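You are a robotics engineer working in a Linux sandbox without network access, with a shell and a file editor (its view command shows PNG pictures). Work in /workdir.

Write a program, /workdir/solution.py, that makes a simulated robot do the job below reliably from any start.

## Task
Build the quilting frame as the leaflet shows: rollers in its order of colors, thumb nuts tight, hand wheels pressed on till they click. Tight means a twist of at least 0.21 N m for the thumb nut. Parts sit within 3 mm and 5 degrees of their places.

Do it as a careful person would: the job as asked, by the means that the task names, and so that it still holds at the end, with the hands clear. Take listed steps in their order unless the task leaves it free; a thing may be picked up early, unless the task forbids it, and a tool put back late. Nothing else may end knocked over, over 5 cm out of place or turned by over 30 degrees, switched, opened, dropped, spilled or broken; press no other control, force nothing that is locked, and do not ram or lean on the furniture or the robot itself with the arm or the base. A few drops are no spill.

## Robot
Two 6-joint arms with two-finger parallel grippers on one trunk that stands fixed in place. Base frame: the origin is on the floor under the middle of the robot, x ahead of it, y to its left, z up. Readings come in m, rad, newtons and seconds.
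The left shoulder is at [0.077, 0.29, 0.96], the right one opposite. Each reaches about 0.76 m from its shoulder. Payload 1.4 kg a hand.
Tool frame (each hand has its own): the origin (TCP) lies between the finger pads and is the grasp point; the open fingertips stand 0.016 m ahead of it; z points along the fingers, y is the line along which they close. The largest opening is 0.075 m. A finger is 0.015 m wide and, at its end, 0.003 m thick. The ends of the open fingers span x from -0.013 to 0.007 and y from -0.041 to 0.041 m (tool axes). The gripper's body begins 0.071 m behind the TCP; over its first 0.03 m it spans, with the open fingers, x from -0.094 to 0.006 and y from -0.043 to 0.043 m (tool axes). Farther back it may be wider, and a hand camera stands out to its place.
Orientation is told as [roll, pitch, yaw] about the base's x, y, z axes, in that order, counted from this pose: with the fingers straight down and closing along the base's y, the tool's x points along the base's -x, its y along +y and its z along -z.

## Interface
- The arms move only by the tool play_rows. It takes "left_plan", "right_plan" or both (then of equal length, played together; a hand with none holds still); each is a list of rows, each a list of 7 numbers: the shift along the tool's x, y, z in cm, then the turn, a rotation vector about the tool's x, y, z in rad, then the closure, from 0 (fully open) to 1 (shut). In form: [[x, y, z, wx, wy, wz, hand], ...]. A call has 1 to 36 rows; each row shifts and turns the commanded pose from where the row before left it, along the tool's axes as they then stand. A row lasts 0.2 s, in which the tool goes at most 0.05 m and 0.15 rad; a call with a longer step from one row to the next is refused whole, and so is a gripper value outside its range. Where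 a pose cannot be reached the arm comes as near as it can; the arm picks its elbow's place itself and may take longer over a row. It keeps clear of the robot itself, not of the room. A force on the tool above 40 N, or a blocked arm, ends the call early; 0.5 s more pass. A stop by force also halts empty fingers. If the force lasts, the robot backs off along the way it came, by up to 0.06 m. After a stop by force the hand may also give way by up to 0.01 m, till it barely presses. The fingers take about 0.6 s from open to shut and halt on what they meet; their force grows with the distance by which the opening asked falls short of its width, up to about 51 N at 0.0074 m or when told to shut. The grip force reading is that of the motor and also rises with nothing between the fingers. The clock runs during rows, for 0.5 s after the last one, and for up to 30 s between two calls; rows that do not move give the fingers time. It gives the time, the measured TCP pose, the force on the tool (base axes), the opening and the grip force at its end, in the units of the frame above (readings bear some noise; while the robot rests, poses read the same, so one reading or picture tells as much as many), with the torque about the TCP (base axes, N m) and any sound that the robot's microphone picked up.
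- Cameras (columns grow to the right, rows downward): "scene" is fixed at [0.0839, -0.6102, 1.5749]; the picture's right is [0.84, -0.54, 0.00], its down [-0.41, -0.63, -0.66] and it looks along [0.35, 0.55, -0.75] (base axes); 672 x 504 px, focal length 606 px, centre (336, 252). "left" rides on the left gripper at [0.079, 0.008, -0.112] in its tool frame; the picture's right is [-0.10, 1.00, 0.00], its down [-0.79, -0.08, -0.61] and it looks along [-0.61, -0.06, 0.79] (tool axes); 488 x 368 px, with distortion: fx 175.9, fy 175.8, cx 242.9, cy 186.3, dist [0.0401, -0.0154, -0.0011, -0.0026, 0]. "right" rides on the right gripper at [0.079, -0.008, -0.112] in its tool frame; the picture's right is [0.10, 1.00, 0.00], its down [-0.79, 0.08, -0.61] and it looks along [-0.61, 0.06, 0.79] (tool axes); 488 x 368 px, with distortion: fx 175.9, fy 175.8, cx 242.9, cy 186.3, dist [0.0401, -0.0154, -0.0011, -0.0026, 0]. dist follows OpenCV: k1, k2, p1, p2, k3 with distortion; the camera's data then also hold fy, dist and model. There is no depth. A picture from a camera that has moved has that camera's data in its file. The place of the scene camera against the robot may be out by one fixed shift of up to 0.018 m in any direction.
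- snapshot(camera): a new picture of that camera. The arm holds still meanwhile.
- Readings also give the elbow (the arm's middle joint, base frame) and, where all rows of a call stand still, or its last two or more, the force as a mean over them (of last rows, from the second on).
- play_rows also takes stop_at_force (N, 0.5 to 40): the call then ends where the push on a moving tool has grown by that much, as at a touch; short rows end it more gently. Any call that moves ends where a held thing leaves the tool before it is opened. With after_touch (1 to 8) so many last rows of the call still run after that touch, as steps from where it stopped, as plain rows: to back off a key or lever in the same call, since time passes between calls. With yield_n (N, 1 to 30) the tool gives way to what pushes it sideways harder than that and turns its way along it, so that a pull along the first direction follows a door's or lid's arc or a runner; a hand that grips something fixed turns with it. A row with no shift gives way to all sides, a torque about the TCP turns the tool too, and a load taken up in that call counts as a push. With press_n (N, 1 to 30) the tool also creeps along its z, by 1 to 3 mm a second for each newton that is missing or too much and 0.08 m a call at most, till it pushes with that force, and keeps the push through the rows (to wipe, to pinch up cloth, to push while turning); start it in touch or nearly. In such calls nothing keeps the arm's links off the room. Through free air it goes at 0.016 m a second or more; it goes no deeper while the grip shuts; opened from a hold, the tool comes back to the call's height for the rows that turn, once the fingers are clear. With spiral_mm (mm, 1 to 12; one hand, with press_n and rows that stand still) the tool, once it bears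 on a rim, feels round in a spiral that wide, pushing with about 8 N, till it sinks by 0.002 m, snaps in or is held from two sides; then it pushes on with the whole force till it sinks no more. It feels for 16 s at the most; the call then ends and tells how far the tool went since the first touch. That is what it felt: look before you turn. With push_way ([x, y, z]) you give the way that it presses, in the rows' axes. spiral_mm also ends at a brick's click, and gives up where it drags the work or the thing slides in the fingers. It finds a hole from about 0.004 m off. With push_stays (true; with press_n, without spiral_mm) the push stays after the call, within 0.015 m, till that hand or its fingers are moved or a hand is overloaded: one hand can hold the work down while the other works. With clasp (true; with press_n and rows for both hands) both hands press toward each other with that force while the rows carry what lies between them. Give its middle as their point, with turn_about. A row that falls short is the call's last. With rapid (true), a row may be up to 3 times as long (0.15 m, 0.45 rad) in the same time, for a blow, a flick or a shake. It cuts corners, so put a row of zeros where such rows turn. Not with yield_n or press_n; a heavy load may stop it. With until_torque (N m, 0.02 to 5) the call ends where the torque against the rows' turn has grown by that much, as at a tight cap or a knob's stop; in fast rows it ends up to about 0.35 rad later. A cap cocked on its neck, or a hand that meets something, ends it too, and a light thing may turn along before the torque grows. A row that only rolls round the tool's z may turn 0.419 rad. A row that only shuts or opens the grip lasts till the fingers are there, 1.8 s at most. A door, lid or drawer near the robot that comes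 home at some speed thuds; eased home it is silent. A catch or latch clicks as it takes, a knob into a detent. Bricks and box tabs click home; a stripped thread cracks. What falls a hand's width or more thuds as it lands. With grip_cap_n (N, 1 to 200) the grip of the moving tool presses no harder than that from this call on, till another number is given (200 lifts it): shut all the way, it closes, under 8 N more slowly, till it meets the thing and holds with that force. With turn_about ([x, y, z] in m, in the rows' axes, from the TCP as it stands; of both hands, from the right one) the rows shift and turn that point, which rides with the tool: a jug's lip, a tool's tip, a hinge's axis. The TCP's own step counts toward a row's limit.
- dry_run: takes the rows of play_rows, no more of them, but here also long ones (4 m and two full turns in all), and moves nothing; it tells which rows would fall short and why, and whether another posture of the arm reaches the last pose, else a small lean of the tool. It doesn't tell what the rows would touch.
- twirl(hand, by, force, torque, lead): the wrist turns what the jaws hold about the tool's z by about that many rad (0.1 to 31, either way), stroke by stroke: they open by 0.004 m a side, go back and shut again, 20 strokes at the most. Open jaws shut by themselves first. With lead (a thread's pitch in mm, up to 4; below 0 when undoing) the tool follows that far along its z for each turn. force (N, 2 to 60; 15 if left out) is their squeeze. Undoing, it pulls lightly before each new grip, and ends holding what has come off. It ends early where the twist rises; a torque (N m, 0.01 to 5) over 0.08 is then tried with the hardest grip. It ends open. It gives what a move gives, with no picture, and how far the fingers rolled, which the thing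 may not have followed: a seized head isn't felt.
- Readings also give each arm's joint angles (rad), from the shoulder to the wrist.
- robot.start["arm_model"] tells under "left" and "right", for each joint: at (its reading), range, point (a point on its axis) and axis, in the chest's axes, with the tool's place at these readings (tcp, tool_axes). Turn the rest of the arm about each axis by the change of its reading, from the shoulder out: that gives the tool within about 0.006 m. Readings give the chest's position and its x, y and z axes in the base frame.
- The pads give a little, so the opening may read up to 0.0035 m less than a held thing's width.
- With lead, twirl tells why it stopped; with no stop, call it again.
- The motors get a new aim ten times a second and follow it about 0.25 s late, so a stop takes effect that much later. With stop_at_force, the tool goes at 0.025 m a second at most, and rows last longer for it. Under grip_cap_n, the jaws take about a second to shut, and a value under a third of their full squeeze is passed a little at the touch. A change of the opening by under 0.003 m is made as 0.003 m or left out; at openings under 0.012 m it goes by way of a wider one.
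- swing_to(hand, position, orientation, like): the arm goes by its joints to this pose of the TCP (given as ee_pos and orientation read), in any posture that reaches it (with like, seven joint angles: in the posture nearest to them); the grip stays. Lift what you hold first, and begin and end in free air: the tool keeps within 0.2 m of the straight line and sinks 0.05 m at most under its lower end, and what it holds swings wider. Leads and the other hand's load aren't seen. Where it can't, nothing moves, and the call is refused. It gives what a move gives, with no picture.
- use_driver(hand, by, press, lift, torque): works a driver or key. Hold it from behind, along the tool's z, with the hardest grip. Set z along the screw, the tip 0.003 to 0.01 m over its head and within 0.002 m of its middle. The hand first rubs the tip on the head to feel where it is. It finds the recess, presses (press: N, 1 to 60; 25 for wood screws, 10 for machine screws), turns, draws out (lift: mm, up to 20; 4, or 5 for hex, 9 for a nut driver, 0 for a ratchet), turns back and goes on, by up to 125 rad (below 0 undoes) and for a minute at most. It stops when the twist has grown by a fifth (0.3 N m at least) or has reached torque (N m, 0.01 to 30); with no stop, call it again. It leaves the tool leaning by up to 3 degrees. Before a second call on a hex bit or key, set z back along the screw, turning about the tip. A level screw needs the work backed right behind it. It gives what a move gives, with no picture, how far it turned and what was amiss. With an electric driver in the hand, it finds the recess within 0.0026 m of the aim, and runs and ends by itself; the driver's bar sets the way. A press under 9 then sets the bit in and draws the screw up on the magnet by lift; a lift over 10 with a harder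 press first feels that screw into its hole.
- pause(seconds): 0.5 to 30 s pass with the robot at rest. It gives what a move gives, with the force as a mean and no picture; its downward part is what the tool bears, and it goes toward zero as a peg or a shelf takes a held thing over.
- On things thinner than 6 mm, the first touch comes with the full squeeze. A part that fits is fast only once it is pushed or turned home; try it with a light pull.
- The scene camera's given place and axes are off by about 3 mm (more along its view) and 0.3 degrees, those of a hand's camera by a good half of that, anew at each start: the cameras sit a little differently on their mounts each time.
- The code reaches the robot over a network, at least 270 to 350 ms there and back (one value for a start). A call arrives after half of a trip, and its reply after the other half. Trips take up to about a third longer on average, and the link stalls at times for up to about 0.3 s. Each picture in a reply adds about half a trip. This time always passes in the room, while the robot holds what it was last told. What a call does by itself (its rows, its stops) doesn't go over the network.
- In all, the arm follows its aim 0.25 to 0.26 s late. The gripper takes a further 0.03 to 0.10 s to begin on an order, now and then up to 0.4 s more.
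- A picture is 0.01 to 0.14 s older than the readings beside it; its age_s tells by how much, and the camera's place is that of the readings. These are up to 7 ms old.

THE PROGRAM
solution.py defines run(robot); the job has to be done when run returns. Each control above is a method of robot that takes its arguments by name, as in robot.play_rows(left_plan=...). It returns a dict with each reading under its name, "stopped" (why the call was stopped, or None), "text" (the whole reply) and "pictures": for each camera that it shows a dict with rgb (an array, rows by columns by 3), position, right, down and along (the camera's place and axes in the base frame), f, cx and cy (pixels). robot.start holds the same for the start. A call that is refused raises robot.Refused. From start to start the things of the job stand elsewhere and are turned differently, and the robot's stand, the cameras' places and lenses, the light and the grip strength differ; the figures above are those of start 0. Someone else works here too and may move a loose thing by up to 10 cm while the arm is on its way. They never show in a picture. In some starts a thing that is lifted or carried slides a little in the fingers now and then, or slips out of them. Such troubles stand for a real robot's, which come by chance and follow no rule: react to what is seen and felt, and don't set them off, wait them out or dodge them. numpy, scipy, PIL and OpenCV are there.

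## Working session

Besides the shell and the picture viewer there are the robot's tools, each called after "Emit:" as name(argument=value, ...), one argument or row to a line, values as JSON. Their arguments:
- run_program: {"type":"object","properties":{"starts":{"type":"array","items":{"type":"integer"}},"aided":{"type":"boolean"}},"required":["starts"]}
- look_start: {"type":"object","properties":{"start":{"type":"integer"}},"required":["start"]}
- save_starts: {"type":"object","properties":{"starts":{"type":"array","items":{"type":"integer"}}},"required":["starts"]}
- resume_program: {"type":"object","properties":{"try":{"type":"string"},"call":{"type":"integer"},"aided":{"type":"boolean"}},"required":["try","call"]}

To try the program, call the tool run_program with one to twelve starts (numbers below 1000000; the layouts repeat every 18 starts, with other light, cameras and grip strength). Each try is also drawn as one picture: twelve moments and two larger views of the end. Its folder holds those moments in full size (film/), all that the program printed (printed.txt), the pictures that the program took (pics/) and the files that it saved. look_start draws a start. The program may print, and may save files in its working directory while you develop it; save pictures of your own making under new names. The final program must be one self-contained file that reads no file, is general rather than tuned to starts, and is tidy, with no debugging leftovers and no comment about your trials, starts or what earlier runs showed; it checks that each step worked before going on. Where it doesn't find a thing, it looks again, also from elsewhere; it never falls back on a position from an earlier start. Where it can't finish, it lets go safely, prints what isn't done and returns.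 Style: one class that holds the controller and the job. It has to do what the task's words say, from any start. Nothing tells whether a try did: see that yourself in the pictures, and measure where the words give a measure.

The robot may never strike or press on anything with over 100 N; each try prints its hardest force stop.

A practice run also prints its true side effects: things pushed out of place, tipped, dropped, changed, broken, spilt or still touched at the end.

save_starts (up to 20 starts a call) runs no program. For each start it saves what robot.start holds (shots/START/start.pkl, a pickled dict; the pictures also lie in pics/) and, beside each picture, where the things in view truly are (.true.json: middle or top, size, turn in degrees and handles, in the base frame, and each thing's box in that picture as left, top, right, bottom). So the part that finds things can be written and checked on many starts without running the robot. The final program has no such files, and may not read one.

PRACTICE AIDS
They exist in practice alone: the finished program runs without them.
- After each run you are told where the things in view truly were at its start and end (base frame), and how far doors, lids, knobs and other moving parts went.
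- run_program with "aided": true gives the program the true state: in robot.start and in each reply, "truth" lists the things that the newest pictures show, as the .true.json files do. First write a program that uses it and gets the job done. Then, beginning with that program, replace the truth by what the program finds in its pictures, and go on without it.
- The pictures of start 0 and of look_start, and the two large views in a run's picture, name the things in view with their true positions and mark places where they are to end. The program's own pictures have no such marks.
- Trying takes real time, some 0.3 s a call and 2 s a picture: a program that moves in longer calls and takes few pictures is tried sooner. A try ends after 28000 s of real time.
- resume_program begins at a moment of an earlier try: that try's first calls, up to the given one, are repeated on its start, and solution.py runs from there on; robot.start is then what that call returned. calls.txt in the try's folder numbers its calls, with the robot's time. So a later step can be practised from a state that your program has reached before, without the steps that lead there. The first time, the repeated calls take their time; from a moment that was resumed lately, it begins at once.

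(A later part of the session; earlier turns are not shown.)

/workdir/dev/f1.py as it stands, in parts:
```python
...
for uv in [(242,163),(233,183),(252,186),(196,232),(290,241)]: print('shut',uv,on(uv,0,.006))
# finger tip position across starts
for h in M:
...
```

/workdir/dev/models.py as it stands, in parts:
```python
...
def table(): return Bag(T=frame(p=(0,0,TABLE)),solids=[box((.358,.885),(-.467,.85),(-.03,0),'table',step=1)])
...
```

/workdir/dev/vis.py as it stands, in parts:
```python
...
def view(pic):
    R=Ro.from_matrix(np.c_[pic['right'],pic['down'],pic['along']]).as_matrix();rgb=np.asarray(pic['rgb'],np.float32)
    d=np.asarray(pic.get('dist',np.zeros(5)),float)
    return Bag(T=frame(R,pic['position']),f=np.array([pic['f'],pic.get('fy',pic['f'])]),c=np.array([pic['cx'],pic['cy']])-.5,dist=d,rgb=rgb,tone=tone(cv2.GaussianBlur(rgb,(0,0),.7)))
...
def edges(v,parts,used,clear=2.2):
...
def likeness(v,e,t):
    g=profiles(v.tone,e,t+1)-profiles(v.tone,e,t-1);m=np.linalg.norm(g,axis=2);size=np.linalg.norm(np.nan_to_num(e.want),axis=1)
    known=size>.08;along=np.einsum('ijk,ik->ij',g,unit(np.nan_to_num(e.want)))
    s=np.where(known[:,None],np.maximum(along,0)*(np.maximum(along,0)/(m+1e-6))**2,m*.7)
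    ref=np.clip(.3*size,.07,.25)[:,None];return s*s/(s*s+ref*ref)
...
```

View /workdir/v/a.png

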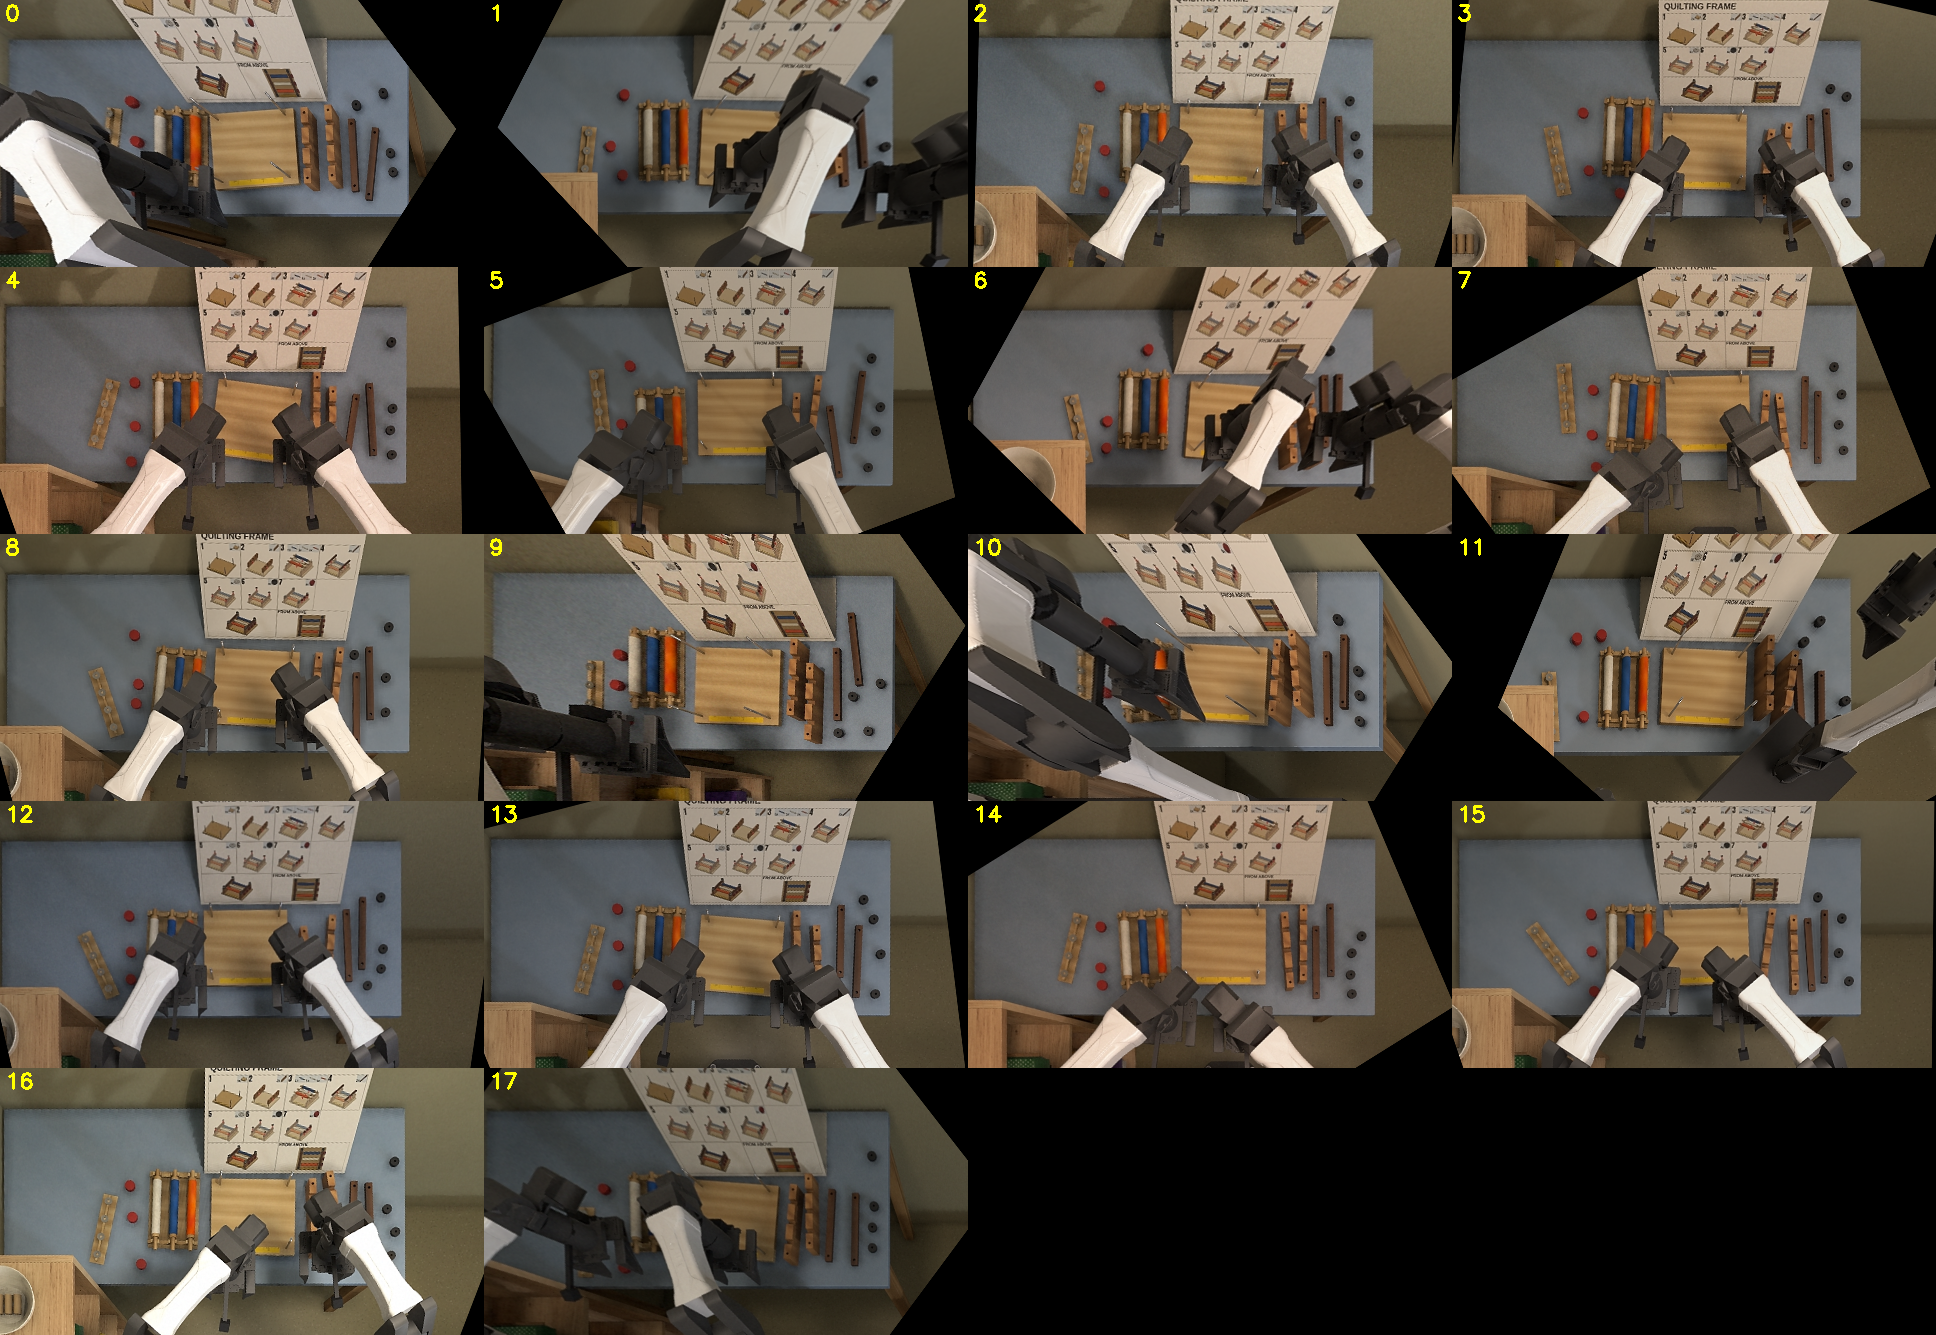

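```bash
mkdir -p /workdir/src && cd /workdir && cat > src/a_geo.py <<'E'
"""Builds the quilting frame: cheeks, rollers, cap rails, washers, thumb nuts and hand wheels.

Every thing is a few convex solids. Their outlines are matched to the edges in each picture, and one
Kalman filter holds the places of all things together with the errors of the arms and cameras.
Grasps and paths are chosen by inverse kinematics against a height map of what stands on the table.
"""
import itertools
from types import SimpleNamespace as Bag

import cv2
import numpy as np
from scipy.spatial import ConvexHull
from scipy.spatial.transform import Rotation

MM = 1e-3
DEG = np.pi / 180
TABLE = 0.74
ARMS = ("left", "right")
X, Y, Z = range(3)


# ---------------------------------------------------------------- poses

def frame(R=np.eye(3), p=(0, 0, 0)):
    T = np.eye(4)
    T[:3, :3], T[:3, 3] = R, p
    return T


def shift(x, y, z):
    return frame(p=(x, y, z))


def turn(axis, angle):
    """The rotation about a coordinate axis, for one angle or an array of them."""
    T = np.tile(np.eye(4), np.shape(angle) + (1, 1))
    i, j = (axis + 1) % 3, (axis + 2) % 3
    T[..., i, i] = T[..., j, j] = np.cos(angle)
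    T[..., j, i] = np.sin(angle)
    T[..., i, j] = -T[..., j, i]
    return T


def inv(T):
    return np.linalg.inv(T)


def apply(T, P):
    """Points carried by one pose, or by each of many."""
    moved = np.asarray(P) @ np.swapaxes(T[..., :3, :3], -1, -2)
    return moved + (T[:3, 3] if T.ndim == 2 else T[..., None, :3, 3])


def norm(v):
    return np.linalg.norm(v, axis=-1)


def unit(v):
    return v / np.maximum(norm(v), 1e-12)[..., None]


def nudge(T, d):
    """The pose shifted by d[:3] and turned about its own origin by the rotation vector d[3:]."""
    return frame(Rotation.from_rotvec(d[3:]).as_matrix() @ T[:3, :3], T[:3, 3] + d[:3])


def gap(A, B):
    """The nudge that takes B to A."""
    return np.r_[A[:3, 3] - B[:3, 3], Rotation.from_matrix(A[:3, :3] @ B[:3, :3].T).as_rotvec()]


def between(A, B, count):
    """Evenly spaced poses after A, the last of them B."""
    d = gap(B, A)
    return np.array([nudge(A, d * (i + 1) / count) for i in range(count)])


def heading(T):
    return np.arctan2(T[1, 0], T[0, 0])


def spread(mm, degrees):
    """Standard deviations of a pose; each argument is one number or three."""
    return np.r_[np.ones(3) * mm * MM, np.ones(3) * degrees * DEG]


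# ---------------------------------------------------------------- arms

DOWN = turn(Y, np.pi)
SHOULDER = {"left": shift(0.06, 0.3, 0), "right": shift(0.06, -0.3, 0)}
UPPER_ARM, FOREARM, WRIST, HAND = 0.264, (0.245, 0, 0.06), 0.074, (-0.044, 0, -0.1663)
JOINT_AXES = (Z, Y, Y, Y, X, Z)
JOINT_LOW = np.array([-2.583, -1.535, -1.14, -3.106, -1.535, -2.059])
JOINT_HIGH = np.array([2.583, 2.059, 1.483, -0.035, 1.535, 2.059])
BACKLASH = np.array([0.1, 0, 0, 0.04, 0.09, 0.07]) * DEG
WRIST_SAG = np.array([0, 0, 0, 0.3, 0.8, 0]) * DEG
WRIST_LAG = np.array([0, 0, 0, 0.008, 0.008, 0.012])
STROKE = 0.075


def links(root, angles):
    """The frames of the six joints and of the tool, for one posture or many."""
    steps = ((0, 0, 0), (0.02, 0, 0), (0, 0, UPPER_ARM), FOREARM, (0, 0, -WRIST), (0, 0, 0))
    frames = [root]
    for i, (axis, step) in enumerate(zip(JOINT_AXES, steps)):
        frames.append(frames[-1] @ shift(*step) @ turn(axis, angles[..., i]))
    return frames[1:] + [frames[-1] @ shift(*HAND) @ DOWN]


def posture(root, T):
    """The joint angles for tool poses; a pose out of reach gives an elbow past its limit."""
    W = inv(root) @ T @ DOWN @ inv(shift(*HAND))
    swing = np.arctan2(W[..., 1, 3], W[..., 0, 3])
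    M = turn(Z, -swing) @ W
    pitch = np.arctan2(M[..., 0, 2], M[..., 2, 2])
    out, up = M[..., 0, 3] + WRIST * np.sin(pitch) - 0.02, M[..., 2, 3] + WRIST * np.cos(pitch)
    d, a, b = np.hypot(out, up), UPPER_ARM, norm(FOREARM)
    shoulder = np.arctan2(out, up) - np.arccos(np.clip((a * a + d * d - b * b) / (2 * a * d), -1, 1))
    elbow = np.arccos(np.clip((d * d - a * a - b * b) / (2 * a * b), -1, 1)) - np.arctan2(FOREARM[0], FOREARM[2])
    lean, roll = np.arcsin(np.clip(-M[..., 1, 2], -1, 1)), np.arctan2(M[..., 1, 0], M[..., 1, 1])
    return np.stack([swing, shoulder, elbow, pitch - shoulder - elbow, lean, roll], -1)


def leeway(angles):
    """How far the joint nearest to a limit is from it."""
    return np.minimum(angles - JOINT_LOW, JOINT_HIGH - angles).min(-1)


def droop(root, angles):
    """How far the hand's weight bends the wrist joints."""
    frames = links(root, angles)
    mass = (frames[-1] @ (-0.04, 0, -0.11, 1))[..., :3]
    torque = [np.sum(np.cross(mass - F[..., :3, 3], (0, 0, -8.8)) * F[..., :3, k], -1)
              for F, k in zip(frames, JOINT_AXES)]
    return WRIST_SAG * np.stack(torque, -1)


def pointing(position, yaw, tilt):
    """A tool pose with the fingers tipped forward from straight down."""
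    return shift(*position) @ turn(Z, yaw) @ turn(Y, -tilt) @ DOWN


E
cat > src/b_shapes.py <<'E'
# ---------------------------------------------------------------- shapes

PAINTS = {
    "table": (105, 120, 138), "pine": (180, 142, 90), "beech": (180, 120, 70), "walnut": (92, 56, 38),
    "tape": (215, 175, 20), "zinc": (135, 132, 126), "black": (44, 44, 44), "red": (140, 36, 36),
    "orange": (225, 90, 12), "white": (190, 180, 165), "blue": (34, 68, 124), "hole": (28, 16, 10),
    "steel": None, "unknown": None, "robot": None,
}
PAINT = {name: i for i, name in enumerate(PAINTS)}
COLORS = ("orange", "white", "blue")

BOARD_TOP, STUD_TOP = 0.018, 0.105
STUD_X, STUD_Y = 0.093, 0.1
CHEEK_HEIGHT, RAIL_HEIGHT, WASHER_HEIGHT, NUT_HEIGHT, WHEEL_HEIGHT = 0.055, 0.014, 0.002, 0.017, 0.018
NOTCHES, NOTCH_DEPTH = (-0.058, 0, 0.058), 0.0125
JOURNAL, LONG_END, SHORT_END = 0.006, -0.125, 0.1122
CRADLE_AXIS, RIB_TOP = 0.02, 0.015
LEAFLET_WIDTH, LEAFLET_LENGTH, LEAFLET_LEAN = 0.42, 0.318, 21 * DEG


def hull(corners, paint):
    """A convex solid, without outline."""
    corners = np.array(corners, float)
    shell = ConvexHull(corners)
    planes = shell.equations[np.unique(shell.equations.round(5), axis=0, return_index=True)[1]]
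    centre = (corners.min(0) + corners.max(0)) / 2
    return Bag(corners=corners, faces=corners[shell.simplices], planes=planes, paint=PAINT[paint], centre=centre,
               radius=norm(corners - centre).max(), lines=np.zeros((0, 7)), lathe=None)


def line(a, b):
    """Samples of a straight edge: place, direction and length of each."""
    length = norm(b - a)
    count = int(np.ceil(length / 0.002))
    t = (np.arange(count)[:, None] + 0.5) / count
    return np.c_[a + t * (b - a), np.tile(np.r_[(b - a) / length, length / count], (count, 1))]


def box(x, y, z, paint, T=np.eye(4)):
    corners = apply(T, list(itertools.product(x, y, z)))
    solid = hull(corners, paint)
    pairs = [(i, i | bit) for i in range(8) for bit in (1, 2, 4) if not i & bit and (z[1] - z[0] > MM or i & 1)]
    solid.lines = np.vstack([line(corners[i], corners[j]) for i, j in pairs])
    return solid


def lathe(profile, paint, T=np.eye(4), rims=(0, -1)):
    """A round solid about the z axis of T, from its (height, radius) pairs."""
    def ring(z, r, count):
        a = np.arange(count) * 2 * np.pi / count
        place, way = np.c_[r * np.cos(a), r * np.sin(a), z + 0 * a], np.c_[-np.sin(a), np.cos(a), 0 * a]
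        return np.c_[apply(T, place), way @ T[:3, :3].T, np.full(count, 2 * np.pi * r / count)]

    solid = hull(np.vstack([ring(z, r * 1.004, 24)[:, :3] for z, r in profile]), paint)
    solid.lines = np.vstack([solid.lines] + [ring(*profile[i], 48) for i in rims])
    solid.lathe = T, np.vstack([line(np.r_[a, 0], np.r_[b, 0]) for a, b in zip(profile, profile[1:])])
    return solid


def rod(low, high, radius, paint, T=np.eye(4)):
    return lathe([(low, radius), (high, radius)], paint, T)


def spot(radius, x, z, paint="hole"):
    """The mouth of a bore, as a painted disc."""
    solid = lathe([(z - 0.1 * MM, radius), (z + 0.03 * MM, radius)], paint, shift(x, 0, 0), rims=(1,))
    solid.lathe = None
    return solid


def both(half, middle=0):
    return middle - half, middle + half


def skin(solids, step):
    """Points all over the surface of the solids, about a step apart."""
    points = []
    for a, b, c in np.concatenate([solid.faces for solid in solids]):
        n = int(np.ceil(2 * norm(np.array([b - a, c - a, c - b])).max() / step))
        u, v = np.triu_indices(n + 1)
        points.append(a + u[:, None] / n * (b - a) + (n - v[:, None]) / n * (c - a))
    points = np.vstack(points)
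    corners = np.vstack([solid.corners for solid in solids if len(solid.corners) < 20] + [np.zeros((0, 3))])
    return np.vstack([corners, points[np.unique(np.rint(points / step), axis=0, return_index=True)[1]]])


def make_shapes():
    """The solids of each kind of thing. Long things lie along x; a roller's origin is on its axis."""
    stud = [(BOARD_TOP, 0.0029), (STUD_TOP - 0.0025, 0.0029), (STUD_TOP - 0.0006, 0.0022), (STUD_TOP + 0.0004, 0.0006)]
    teeth = np.r_[-0.108, np.ravel([both(0.0066, x) for x in NOTCHES]), 0.108].reshape(-1, 2)
    sill = CHEEK_HEIGHT - NOTCH_DEPTH
    axle = turn(Y, 90 * DEG)
    shapes = {
        "base": [box(both(0.1124), both(0.1248), (0.005, BOARD_TOP), "pine"),
                 box((-0.1067, -0.0907), both(0.08), (BOARD_TOP, BOARD_TOP + 0.2 * MM), "tape")]
        + [lathe(stud, "steel", shift(x, y, 0), rims=()) for x in both(STUD_X) for y in both(STUD_Y)],
        "cheek": [box(both(0.108), both(0.01), (0, sill), "beech")]
        + [box(x, both(0.01), (sill, CHEEK_HEIGHT), "beech") for x in teeth]
        + [spot(0.0038, x, CHEEK_HEIGHT) for x in both(STUD_X)],
        "rail": [box(both(0.108), both(0.01), (0, RAIL_HEIGHT), "walnut")]
        + [spot(0.0038, x, RAIL_HEIGHT) for x in both(STUD_X)],
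        "washer": [rod(0, WASHER_HEIGHT, 0.011, "zinc"), spot(0.0035, 0, WASHER_HEIGHT, "unknown")],
        "nut": [rod(0, 0.006, 0.008, "black"), rod(0.006, NUT_HEIGHT, 0.0133, "black"), spot(0.0031, 0, NUT_HEIGHT)],
        "wheel": [rod(0, 0.0145, 0.0153, "red"), rod(0.0145, WHEEL_HEIGHT - 0.3 * MM, 0.0143, "red")],
        "cradle": [box(both(0.115), both(0.075), (0, 0.005), "pine")]
        + [box(both(0.005, x), both(0.075), (0.005, 0.014), "pine") for x in both(0.1)]
        + [box(both(0.005, x), both(0.003, y), (0.014, 0.023), "pine")
           for x in both(0.1) for middle in (-0.052, 0, 0.052) for y in both(0.01, middle)],
        "strip": [box(both(0.105), both(0.022), (0, 0.005), "pine"),
                  box(both(0.1), both(0.0025), (0.005, RIB_TOP), "pine")],
        "leaflet": [box((0, 0.002), both(LEAFLET_WIDTH / 2), (0, LEAFLET_LENGTH), "white", turn(Y, LEAFLET_LEAN))],
    }
    for color in COLORS:
        shapes[color] = [rod(LONG_END, SHORT_END, JOURNAL, "pine", axle), rod(-0.0888, 0.0888, 0.0115, "pine", axle),
                         rod(-0.0797, 0.0797, 0.0125, color, axle)]
    return shapes


def make_finger(side):
    """One finger with its slide, its pad in the plane y = 0."""
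    tip = [(x, y, 0.016) for x in (-0.006, 0.007) for y in (0, 0.003)]
    knuckle = [(-0.026, 0, -0.017), (-0.02, 0.004, -0.017), (0.007, 0, -0.017), (0.007, 0.007, -0.017)]
    root = [(-0.042, 0, -0.045), (-0.078, 0, -0.06), (0.008, 0, -0.06), (0.009, 0.026, -0.058), (-0.078, 0.024, -0.06)]
    slide = list(itertools.product((-0.08, 0.009), (-0.042, 0.026), (-0.075, -0.06)))
    return [hull(np.array(part) * (1, side, 1), "robot") for part in (tip + knuckle, knuckle + root, slide)]


SHAPES = make_shapes()
SKINS = {kind: skin(solids, 0.006) for kind, solids in SHAPES.items() if kind != "leaflet"}
FINGERS = {side: make_finger(side) for side in (-1, 1)}
PALM = [box((-0.094, 0.007), both(0.043), (-0.092, -0.071), "robot"),
        rod(-0.2, -0.092, 0.03, "robot", shift(-0.044, 0, 0))]
LENS = [box(both(0.013), both(0.013, 0), (-0.026, 0), "robot", shift(0.079, 0, -0.112) @ turn(Y, -38 * DEG)),
        box((-0.02, 0.085), both(0.008), (-0.13, -0.117), "robot")]
LIMBS = {1: [box(both(0.04), both(0.04), (-0.04, UPPER_ARM + 0.04), "robot")],
         2: [box((-0.04, 0.06), both(0.045), (-0.04, 0.09), "robot"),
             box((0.03, 0.28), both(0.035), (0.025, 0.095), "robot")],
         3: [box((-0.033, 0.09), both(0.032), (-0.106, -0.04), "robot"),
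             box(both(0.033), both(0.035), (-0.04, 0.033), "robot")]}


E
cat > src/c_vision.py <<'E'
# ---------------------------------------------------------------- pictures

def tone(rgb):
    """Log brightness and two log color ratios; differences of it do not depend on exposure or cast."""
    r, g, b = np.moveaxis(np.log(np.asarray(rgb, np.float32) + 6), -1, 0)
    return np.stack([(r + g + b) * 0.133, (r - g) * 1.2, (r + g) / 2 - b], -1)


TONES = np.array([tone(rgb) if rgb else [np.nan] * 3 for rgb in PAINTS.values()])


def make_view(picture):
    axes = Rotation.from_matrix(np.c_[picture["right"], picture["down"], picture["along"]]).as_matrix()
    rgb = np.asarray(picture["rgb"], np.float32)
    return Bag(T=frame(axes, picture["position"]), rgb=rgb, tone=tone(cv2.GaussianBlur(rgb, (0, 0), 0.7)),
               focal=np.array([picture["f"], picture.get("fy", picture["f"])]), size=np.array(rgb.shape[1::-1]),
               middle=np.array([picture["cx"], picture["cy"]]) - 0.5, dist=picture.get("dist", np.zeros(5)))


def distort(view, m):
    x, y = m[..., 0], m[..., 1]
    k1, k2, p1, p2, k3 = view.dist
    r = x * x + y * y
    gain = 1 + r * (k1 + r * (k2 + r * k3))
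    return np.stack([x * gain + 2 * p1 * x * y + p2 * (r + 2 * x * x),
                     y * gain + 2 * p2 * x * y + p1 * (r + 2 * y * y)], -1)


def project(view, P):
    """The pixels of points; far outside the picture for points that the lens does not take in."""
    Q = apply(inv(view.T), P)
    m = Q[..., :2] / np.maximum(Q[..., 2:], 1e-6)
    outside = norm(m)[..., None] > 1.85
    return np.where(outside, -1e3, distort(view, np.where(outside, 0, m)) * view.focal + view.middle)


def rays(view, pixels):
    seen = (pixels - view.middle) / view.focal
    m = seen
    for _ in range(4):
        m = m + seen - distort(view, m)
    return unit(np.concatenate([m, np.ones_like(m[..., :1])], -1)) @ view.T[:3, :3].T


def in_picture(view, pixels, border=4):
    return np.all((pixels > border) & (pixels < view.size - 1 - border), -1)


def cast(eye, ways, bodies):
    """For each ray the depth, body, paint and normal of the first solid it meets; bodies are (pose, solids)."""
    depth, normal = np.full(len(ways), 9.0), np.zeros((len(ways), 3))
    body, paint = np.full(len(ways), -1), np.full(len(ways), PAINT["unknown"])
    for i, (T, solids) in enumerate(bodies):
        origin, local = (eye - T[:3, 3]) @ T[:3, :3], ways @ T[:3, :3]
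        for solid in solids:
            centre = solid.centre - origin
            along = local @ centre
            near = np.flatnonzero((centre @ centre - along ** 2 < solid.radius ** 2) & (along - solid.radius < depth))
            if not len(near):
                continue
            slope = local[near] @ solid.planes[:, :3].T + 1e-12
            cross = -(solid.planes[:, :3] @ origin + solid.planes[:, 3]) / slope
            entries = np.where(slope < 0, cross, -9)
            face, entry = entries.argmax(1), entries.max(1)
            hit = (entry < np.where(slope > 0, cross, 9).min(1)) & (entry > 0) & (entry < depth[near])
            near = near[hit]
            depth[near], body[near], paint[near] = entry[hit], i, solid.paint
            normal[near] = solid.planes[face[hit], :3] @ T[:3, :3].T
    return depth, body, paint, normal


def outline(solid, eye):
    """Samples of a solid's edges and of its silhouette as seen from the eye."""
    if solid.lathe is None:
        return solid.lines
    T, profile = solid.lathe
    z, r, _, dz, dr, _, length = np.tile(profile, (2, 1)).T
    e = apply(inv(T), eye)
    cosine = (r - dr / dz * (z - e[2])) / max(np.hypot(e[0], e[1]), 1e-9)
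    a = np.arctan2(e[1], e[0]) + np.repeat([1, -1], len(profile)) * np.arccos(np.clip(cosine, -1, 1))
    place = np.c_[r * np.cos(a), r * np.sin(a), z]
    way = unit(np.cross(np.c_[np.cos(a), np.sin(a), -dr / dz], place - e))
    return np.vstack([solid.lines, np.c_[apply(T, place), way @ T[:3, :3].T, length][np.abs(cosine) < 1]])


def visible_edges(view, bodies, index, most=260):
    """The edge samples of one body that the picture should show, with the change of tone across each."""
    T, solids = bodies[index]
    eye = view.T[:3, 3]
    lines = np.vstack([outline(solid, apply(inv(T), eye)) for solid in solids])
    P = apply(T, lines[:, :3])
    pixels = project(view, P)
    way = (project(view, P + 1e-4 * lines[:, 3:6] @ T[:3, :3].T) - pixels) / 1e-4
    length = np.minimum(norm(way) * lines[:, 6], 6) * in_picture(view, pixels)
    pitch = max(2, length.sum() / (2.5 * most))
    keep = np.diff(np.floor(np.r_[0, length.cumsum()] / pitch)) > 0
    P, pixels, across = P[keep], pixels[keep], unit(way[keep])[:, ::-1] * (1, -1)
    probes = pixels + np.array([-2.2, -0.5, 0.5, 2.2])[:, None, None] * across
    depth, body, paint, normal = (a.reshape(4, len(P), *a.shape[1:])
                                  for a in cast(eye, rays(view, probes).reshape(-1, 3), bodies))

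    def alike(a, b):
        smooth = (np.sum(normal[a] * normal[b], 1) > 0.5) | np.isin(paint[a], (PAINT["steel"], PAINT["unknown"]))
        return (paint[a] == paint[b]) & smooth

    far = norm(P - eye)
    play = MM + 3 * far / view.focal[0]
    own = ((body[1:3] == index) & (np.abs(depth[1:3] - far) < play)).any(0) & (depth[1:3].min(0) > far - play)
    keep = own & ~alike(1, 2) & ~(paint == PAINT["robot"]).any(0)
    change = TONES[paint[2]] - TONES[paint[1]]
    change[:, 0] += 0.22 * (normal[2, :, 2].clip(0) - normal[1, :, 2].clip(0))
    weight = np.where(alike(0, 1) & alike(2, 3), 1, 0.3) * np.where(paint[1] == paint[2], 0.4, 1)
    return Bag(local=apply(inv(T), P[keep]), across=across[keep], change=np.nan_to_num(change[keep]),
               weight=weight[keep] * min(pitch / 3, 1.5))


def profiles(image, edges, offsets):
    """The picture along each edge's normal."""
    grid = (edges.pixels[:, None] + offsets[:, None] * edges.across[:, None]).astype(np.float32)
    side = (edges.across[:, None, ::-1] * (0.7, -0.7)).astype(np.float32)
    return sum(cv2.remap(image, grid + k * side, None, cv2.INTER_CUBIC, borderMode=cv2.BORDER_REPLICATE)
               for k in (-1, 1)) / 2


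def likeness(view, edges, offsets):
    """From 0 to 1: how well the picture shows each edge's change of tone at these evenly spaced offsets."""
    n = int(round(1 / (offsets[1] - offsets[0])))
    wide = profiles(view.tone, edges, offsets[0] - 1 + np.arange(len(offsets) + 2 * n) / n)
    step = wide[:, 2 * n:] - wide[:, :-2 * n]
    size, expected = norm(step), norm(edges.change)[:, None]
    along = np.einsum("ijk,ik->ij", step, unit(edges.change)).clip(0)
    strength = np.where(expected > 0.08, along ** 3 / (size ** 2 + 1e-9), 0.7 * size)
    return strength ** 2 / (strength ** 2 + (0.3 * expected).clip(0.07, 0.25) ** 2)


def locate(view, edges, reach):
    """The offset in pixels of the nearest fitting edge from each sample, and how much to trust it."""
    offsets = np.arange(-reach - 0.5, reach + 0.51, 0.25)
    wide = profiles(view.rgb, edges, offsets[0] - 0.75 + np.arange(len(offsets) + 6) / 4)
    slope, like = norm(wide[:, 6:] - wide[:, :-6]), likeness(view, edges, offsets)
    peak = (slope[:, 1:-1] >= slope[:, :-2]) & (slope[:, 1:-1] > slope[:, 2:])
    merit = peak * (like * np.sqrt(slope) * np.exp(-(offsets / reach) ** 2))[:, 1:-1]
    i, j = np.arange(len(slope)), merit.argmax(1) + 1
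    a, b, c = slope[i, j - 1], slope[i, j], slope[i, j + 1]
    offset = offsets[j] + 0.25 * np.clip(0.5 * (a - c) / np.minimum(a - 2 * b + c, -1e-6), -1, 1)
    return offset, (merit.max(1) > 0) * like[i, j] * b * b / (b * b + 100)


def place_edges(view, edges, T):
    """Sets the samples' pixels for this pose of their body, and how a twist of the body moves them."""
    P = apply(T, edges.local)
    edges.pixels = project(view, P)
    moved = project(view, P + 1e-5 * np.eye(3)[:, None]) - edges.pixels
    push = np.sum(moved * edges.across, -1).T.clip(-0.2, 0.2) / 1e-5
    edges.lever = np.c_[push, np.cross(P, push)]


def joined(sets):
    return Bag(**{key: np.concatenate([getattr(edges, key) for edges in sets]) for key in vars(sets[0])})


def search(view, edges, effect, rng, rounds=7, count=500):
    """The mix of modes, in standard deviations, that best lays the edges on the picture (cross-entropy search)."""
    reach = min(60, np.ceil(3 * np.sqrt(np.mean(np.sum(effect ** 2, 1))) + 2))
    offsets = np.arange(-reach, reach + 0.1, 0.5)
    like = likeness(view, edges, offsets).astype(np.float32)
    like[:, [0, -1]] = 0
    modes = effect.shape[1]
    mean, best, width = np.zeros(modes), np.zeros(modes), np.eye(modes)
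    starts = np.arange(len(effect)) * len(offsets)
    for _ in range(rounds):
        blur = max(0.6, 0.6 * np.sqrt(np.average(np.sum((effect @ width) ** 2, 1), weights=edges.weight)))
        soft = cv2.GaussianBlur(like, (2 * int(3 * blur) + 1, 1), blur).ravel()
        tries = np.vstack([best, mean + rng.standard_normal((count, modes)) @ width.T])
        cells = (2 * (tries @ effect.T + reach) + 0.5).clip(0, len(offsets) - 1).astype(int)
        merit = soft[starts + cells] @ edges.weight
        top = tries[np.argsort(0.003 * merit.max() * np.sum(tries ** 2, 1) - merit)[:count // 14]]
        best, mean = top[0], top.mean(0)
        width = np.linalg.cholesky(1.2 * np.atleast_2d(np.cov(top.T)) + 0.03 * width @ width.T)
    return mean


E
cat > dev/lib.py <<'E'
import sys,os,pickle,glob,time,json
os.environ.setdefault('OPENBLAS_NUM_THREADS','1')
def source(): return ''.join(open(f).read() for f in sorted(glob.glob('/workdir/src/[a-y]_*.py')))
for _f in sorted(glob.glob('/workdir/src/[a-y]_*.py'))[:3]: pass
open('/tmp/_src.py','w').write(source());exec(compile(source(),'/tmp/_src.py','exec'))
np.set_printoptions(precision=3,suppress=True,linewidth=190)
def snaps(f):
    out=[];last=None
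    for e in pickle.load(open(f,'rb')):
        if e[0]=='move': last=e[4]
        else: out.append((e[2],e[3]['pictures'][e[2]],last,e[1]))
    return out
def truth(st):
    seen={}
    for c in ('scene','left','right'):
        for t in json.load(open(f'/workdir/shots/{st%18}/pics/000_{c}.true.json'))['things']: seen[(t['name'],tuple(t['centre']),t['yaw'])]=1
    return list(seen)
MOUNT=pickle.load(open('/workdir/dev/mount.pkl','rb'))
def bgr(v,s=1): return cv2.resize(v.rgb[...,::-1].astype(np.uint8),None,fx=s,fy=s,interpolation=cv2.INTER_CUBIC)
def dots(im,uv,s,col,r=1):
    for p in (np.asarray(uv)+.5)*s-.5:
        if abs(p).max()<5000: cv2.circle(im,tuple(np.rint(p*8).astype(int)),int(8*r),col,-1,cv2.LINE_AA,3)
def up(im,v): return im[::-1,::-1].copy() if v.size[1]==368 else im
E
cat > dev/t1.py <<'E'
from lib import *
def robot_bodies(root,a,op):
    F=links(root,a);return [(F[6],PALM)]+[(F[6]@shift(0,s*op/2,0),FINGERS[s]) for s in (-1,1)],[(F[k],LIMBS[k]) for k in LIMBS]+[(F[6],LENS)]
S=snaps('runs/006_start2/log.pkl');ims=[]
def meas(r,h): return frame(Rotation.from_euler('xyz',r[h+'_orientation']).as_matrix()@DOWN[:3,:3],r[h+'_ee_pos'])
for i in (0,2,5,7,9,11):
    c,p,r,_=S[i];v=make_view(p);B=[]
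    for h in ARMS:
        root=shift(0,0,.96)@SHOULDER[h];a=posture(root,meas(r,h));hand,rest=robot_bodies(root,a,r[h+'_opening']);B+=hand+(rest if h!=c else [])
    s=2;uv=np.stack(np.meshgrid(np.arange(488*s),np.arange(368*s)),-1).reshape(-1,2)/s-.5+.5/s
    d,b,m,n=cast(v.T[:3,3],rays(v,uv),B);im=bgr(v,s);im=(255*(im/255.)**.6).astype(np.uint8);b=b.reshape(368*s,-1)
    e=(b!=np.roll(b,1,0))|(b!=np.roll(b,1,1));im[e]=(0,255,0);ims.append(up(im,v)[:480,170:810])
cv2.imwrite('v/a.png',np.vstack([np.hstack(ims[i:i+3]) for i in (0,3)]))
E
time python3 dev/t1.py
```

```text
real	0m6.757s
user	0m6.131s
sys	0m0.488s
```

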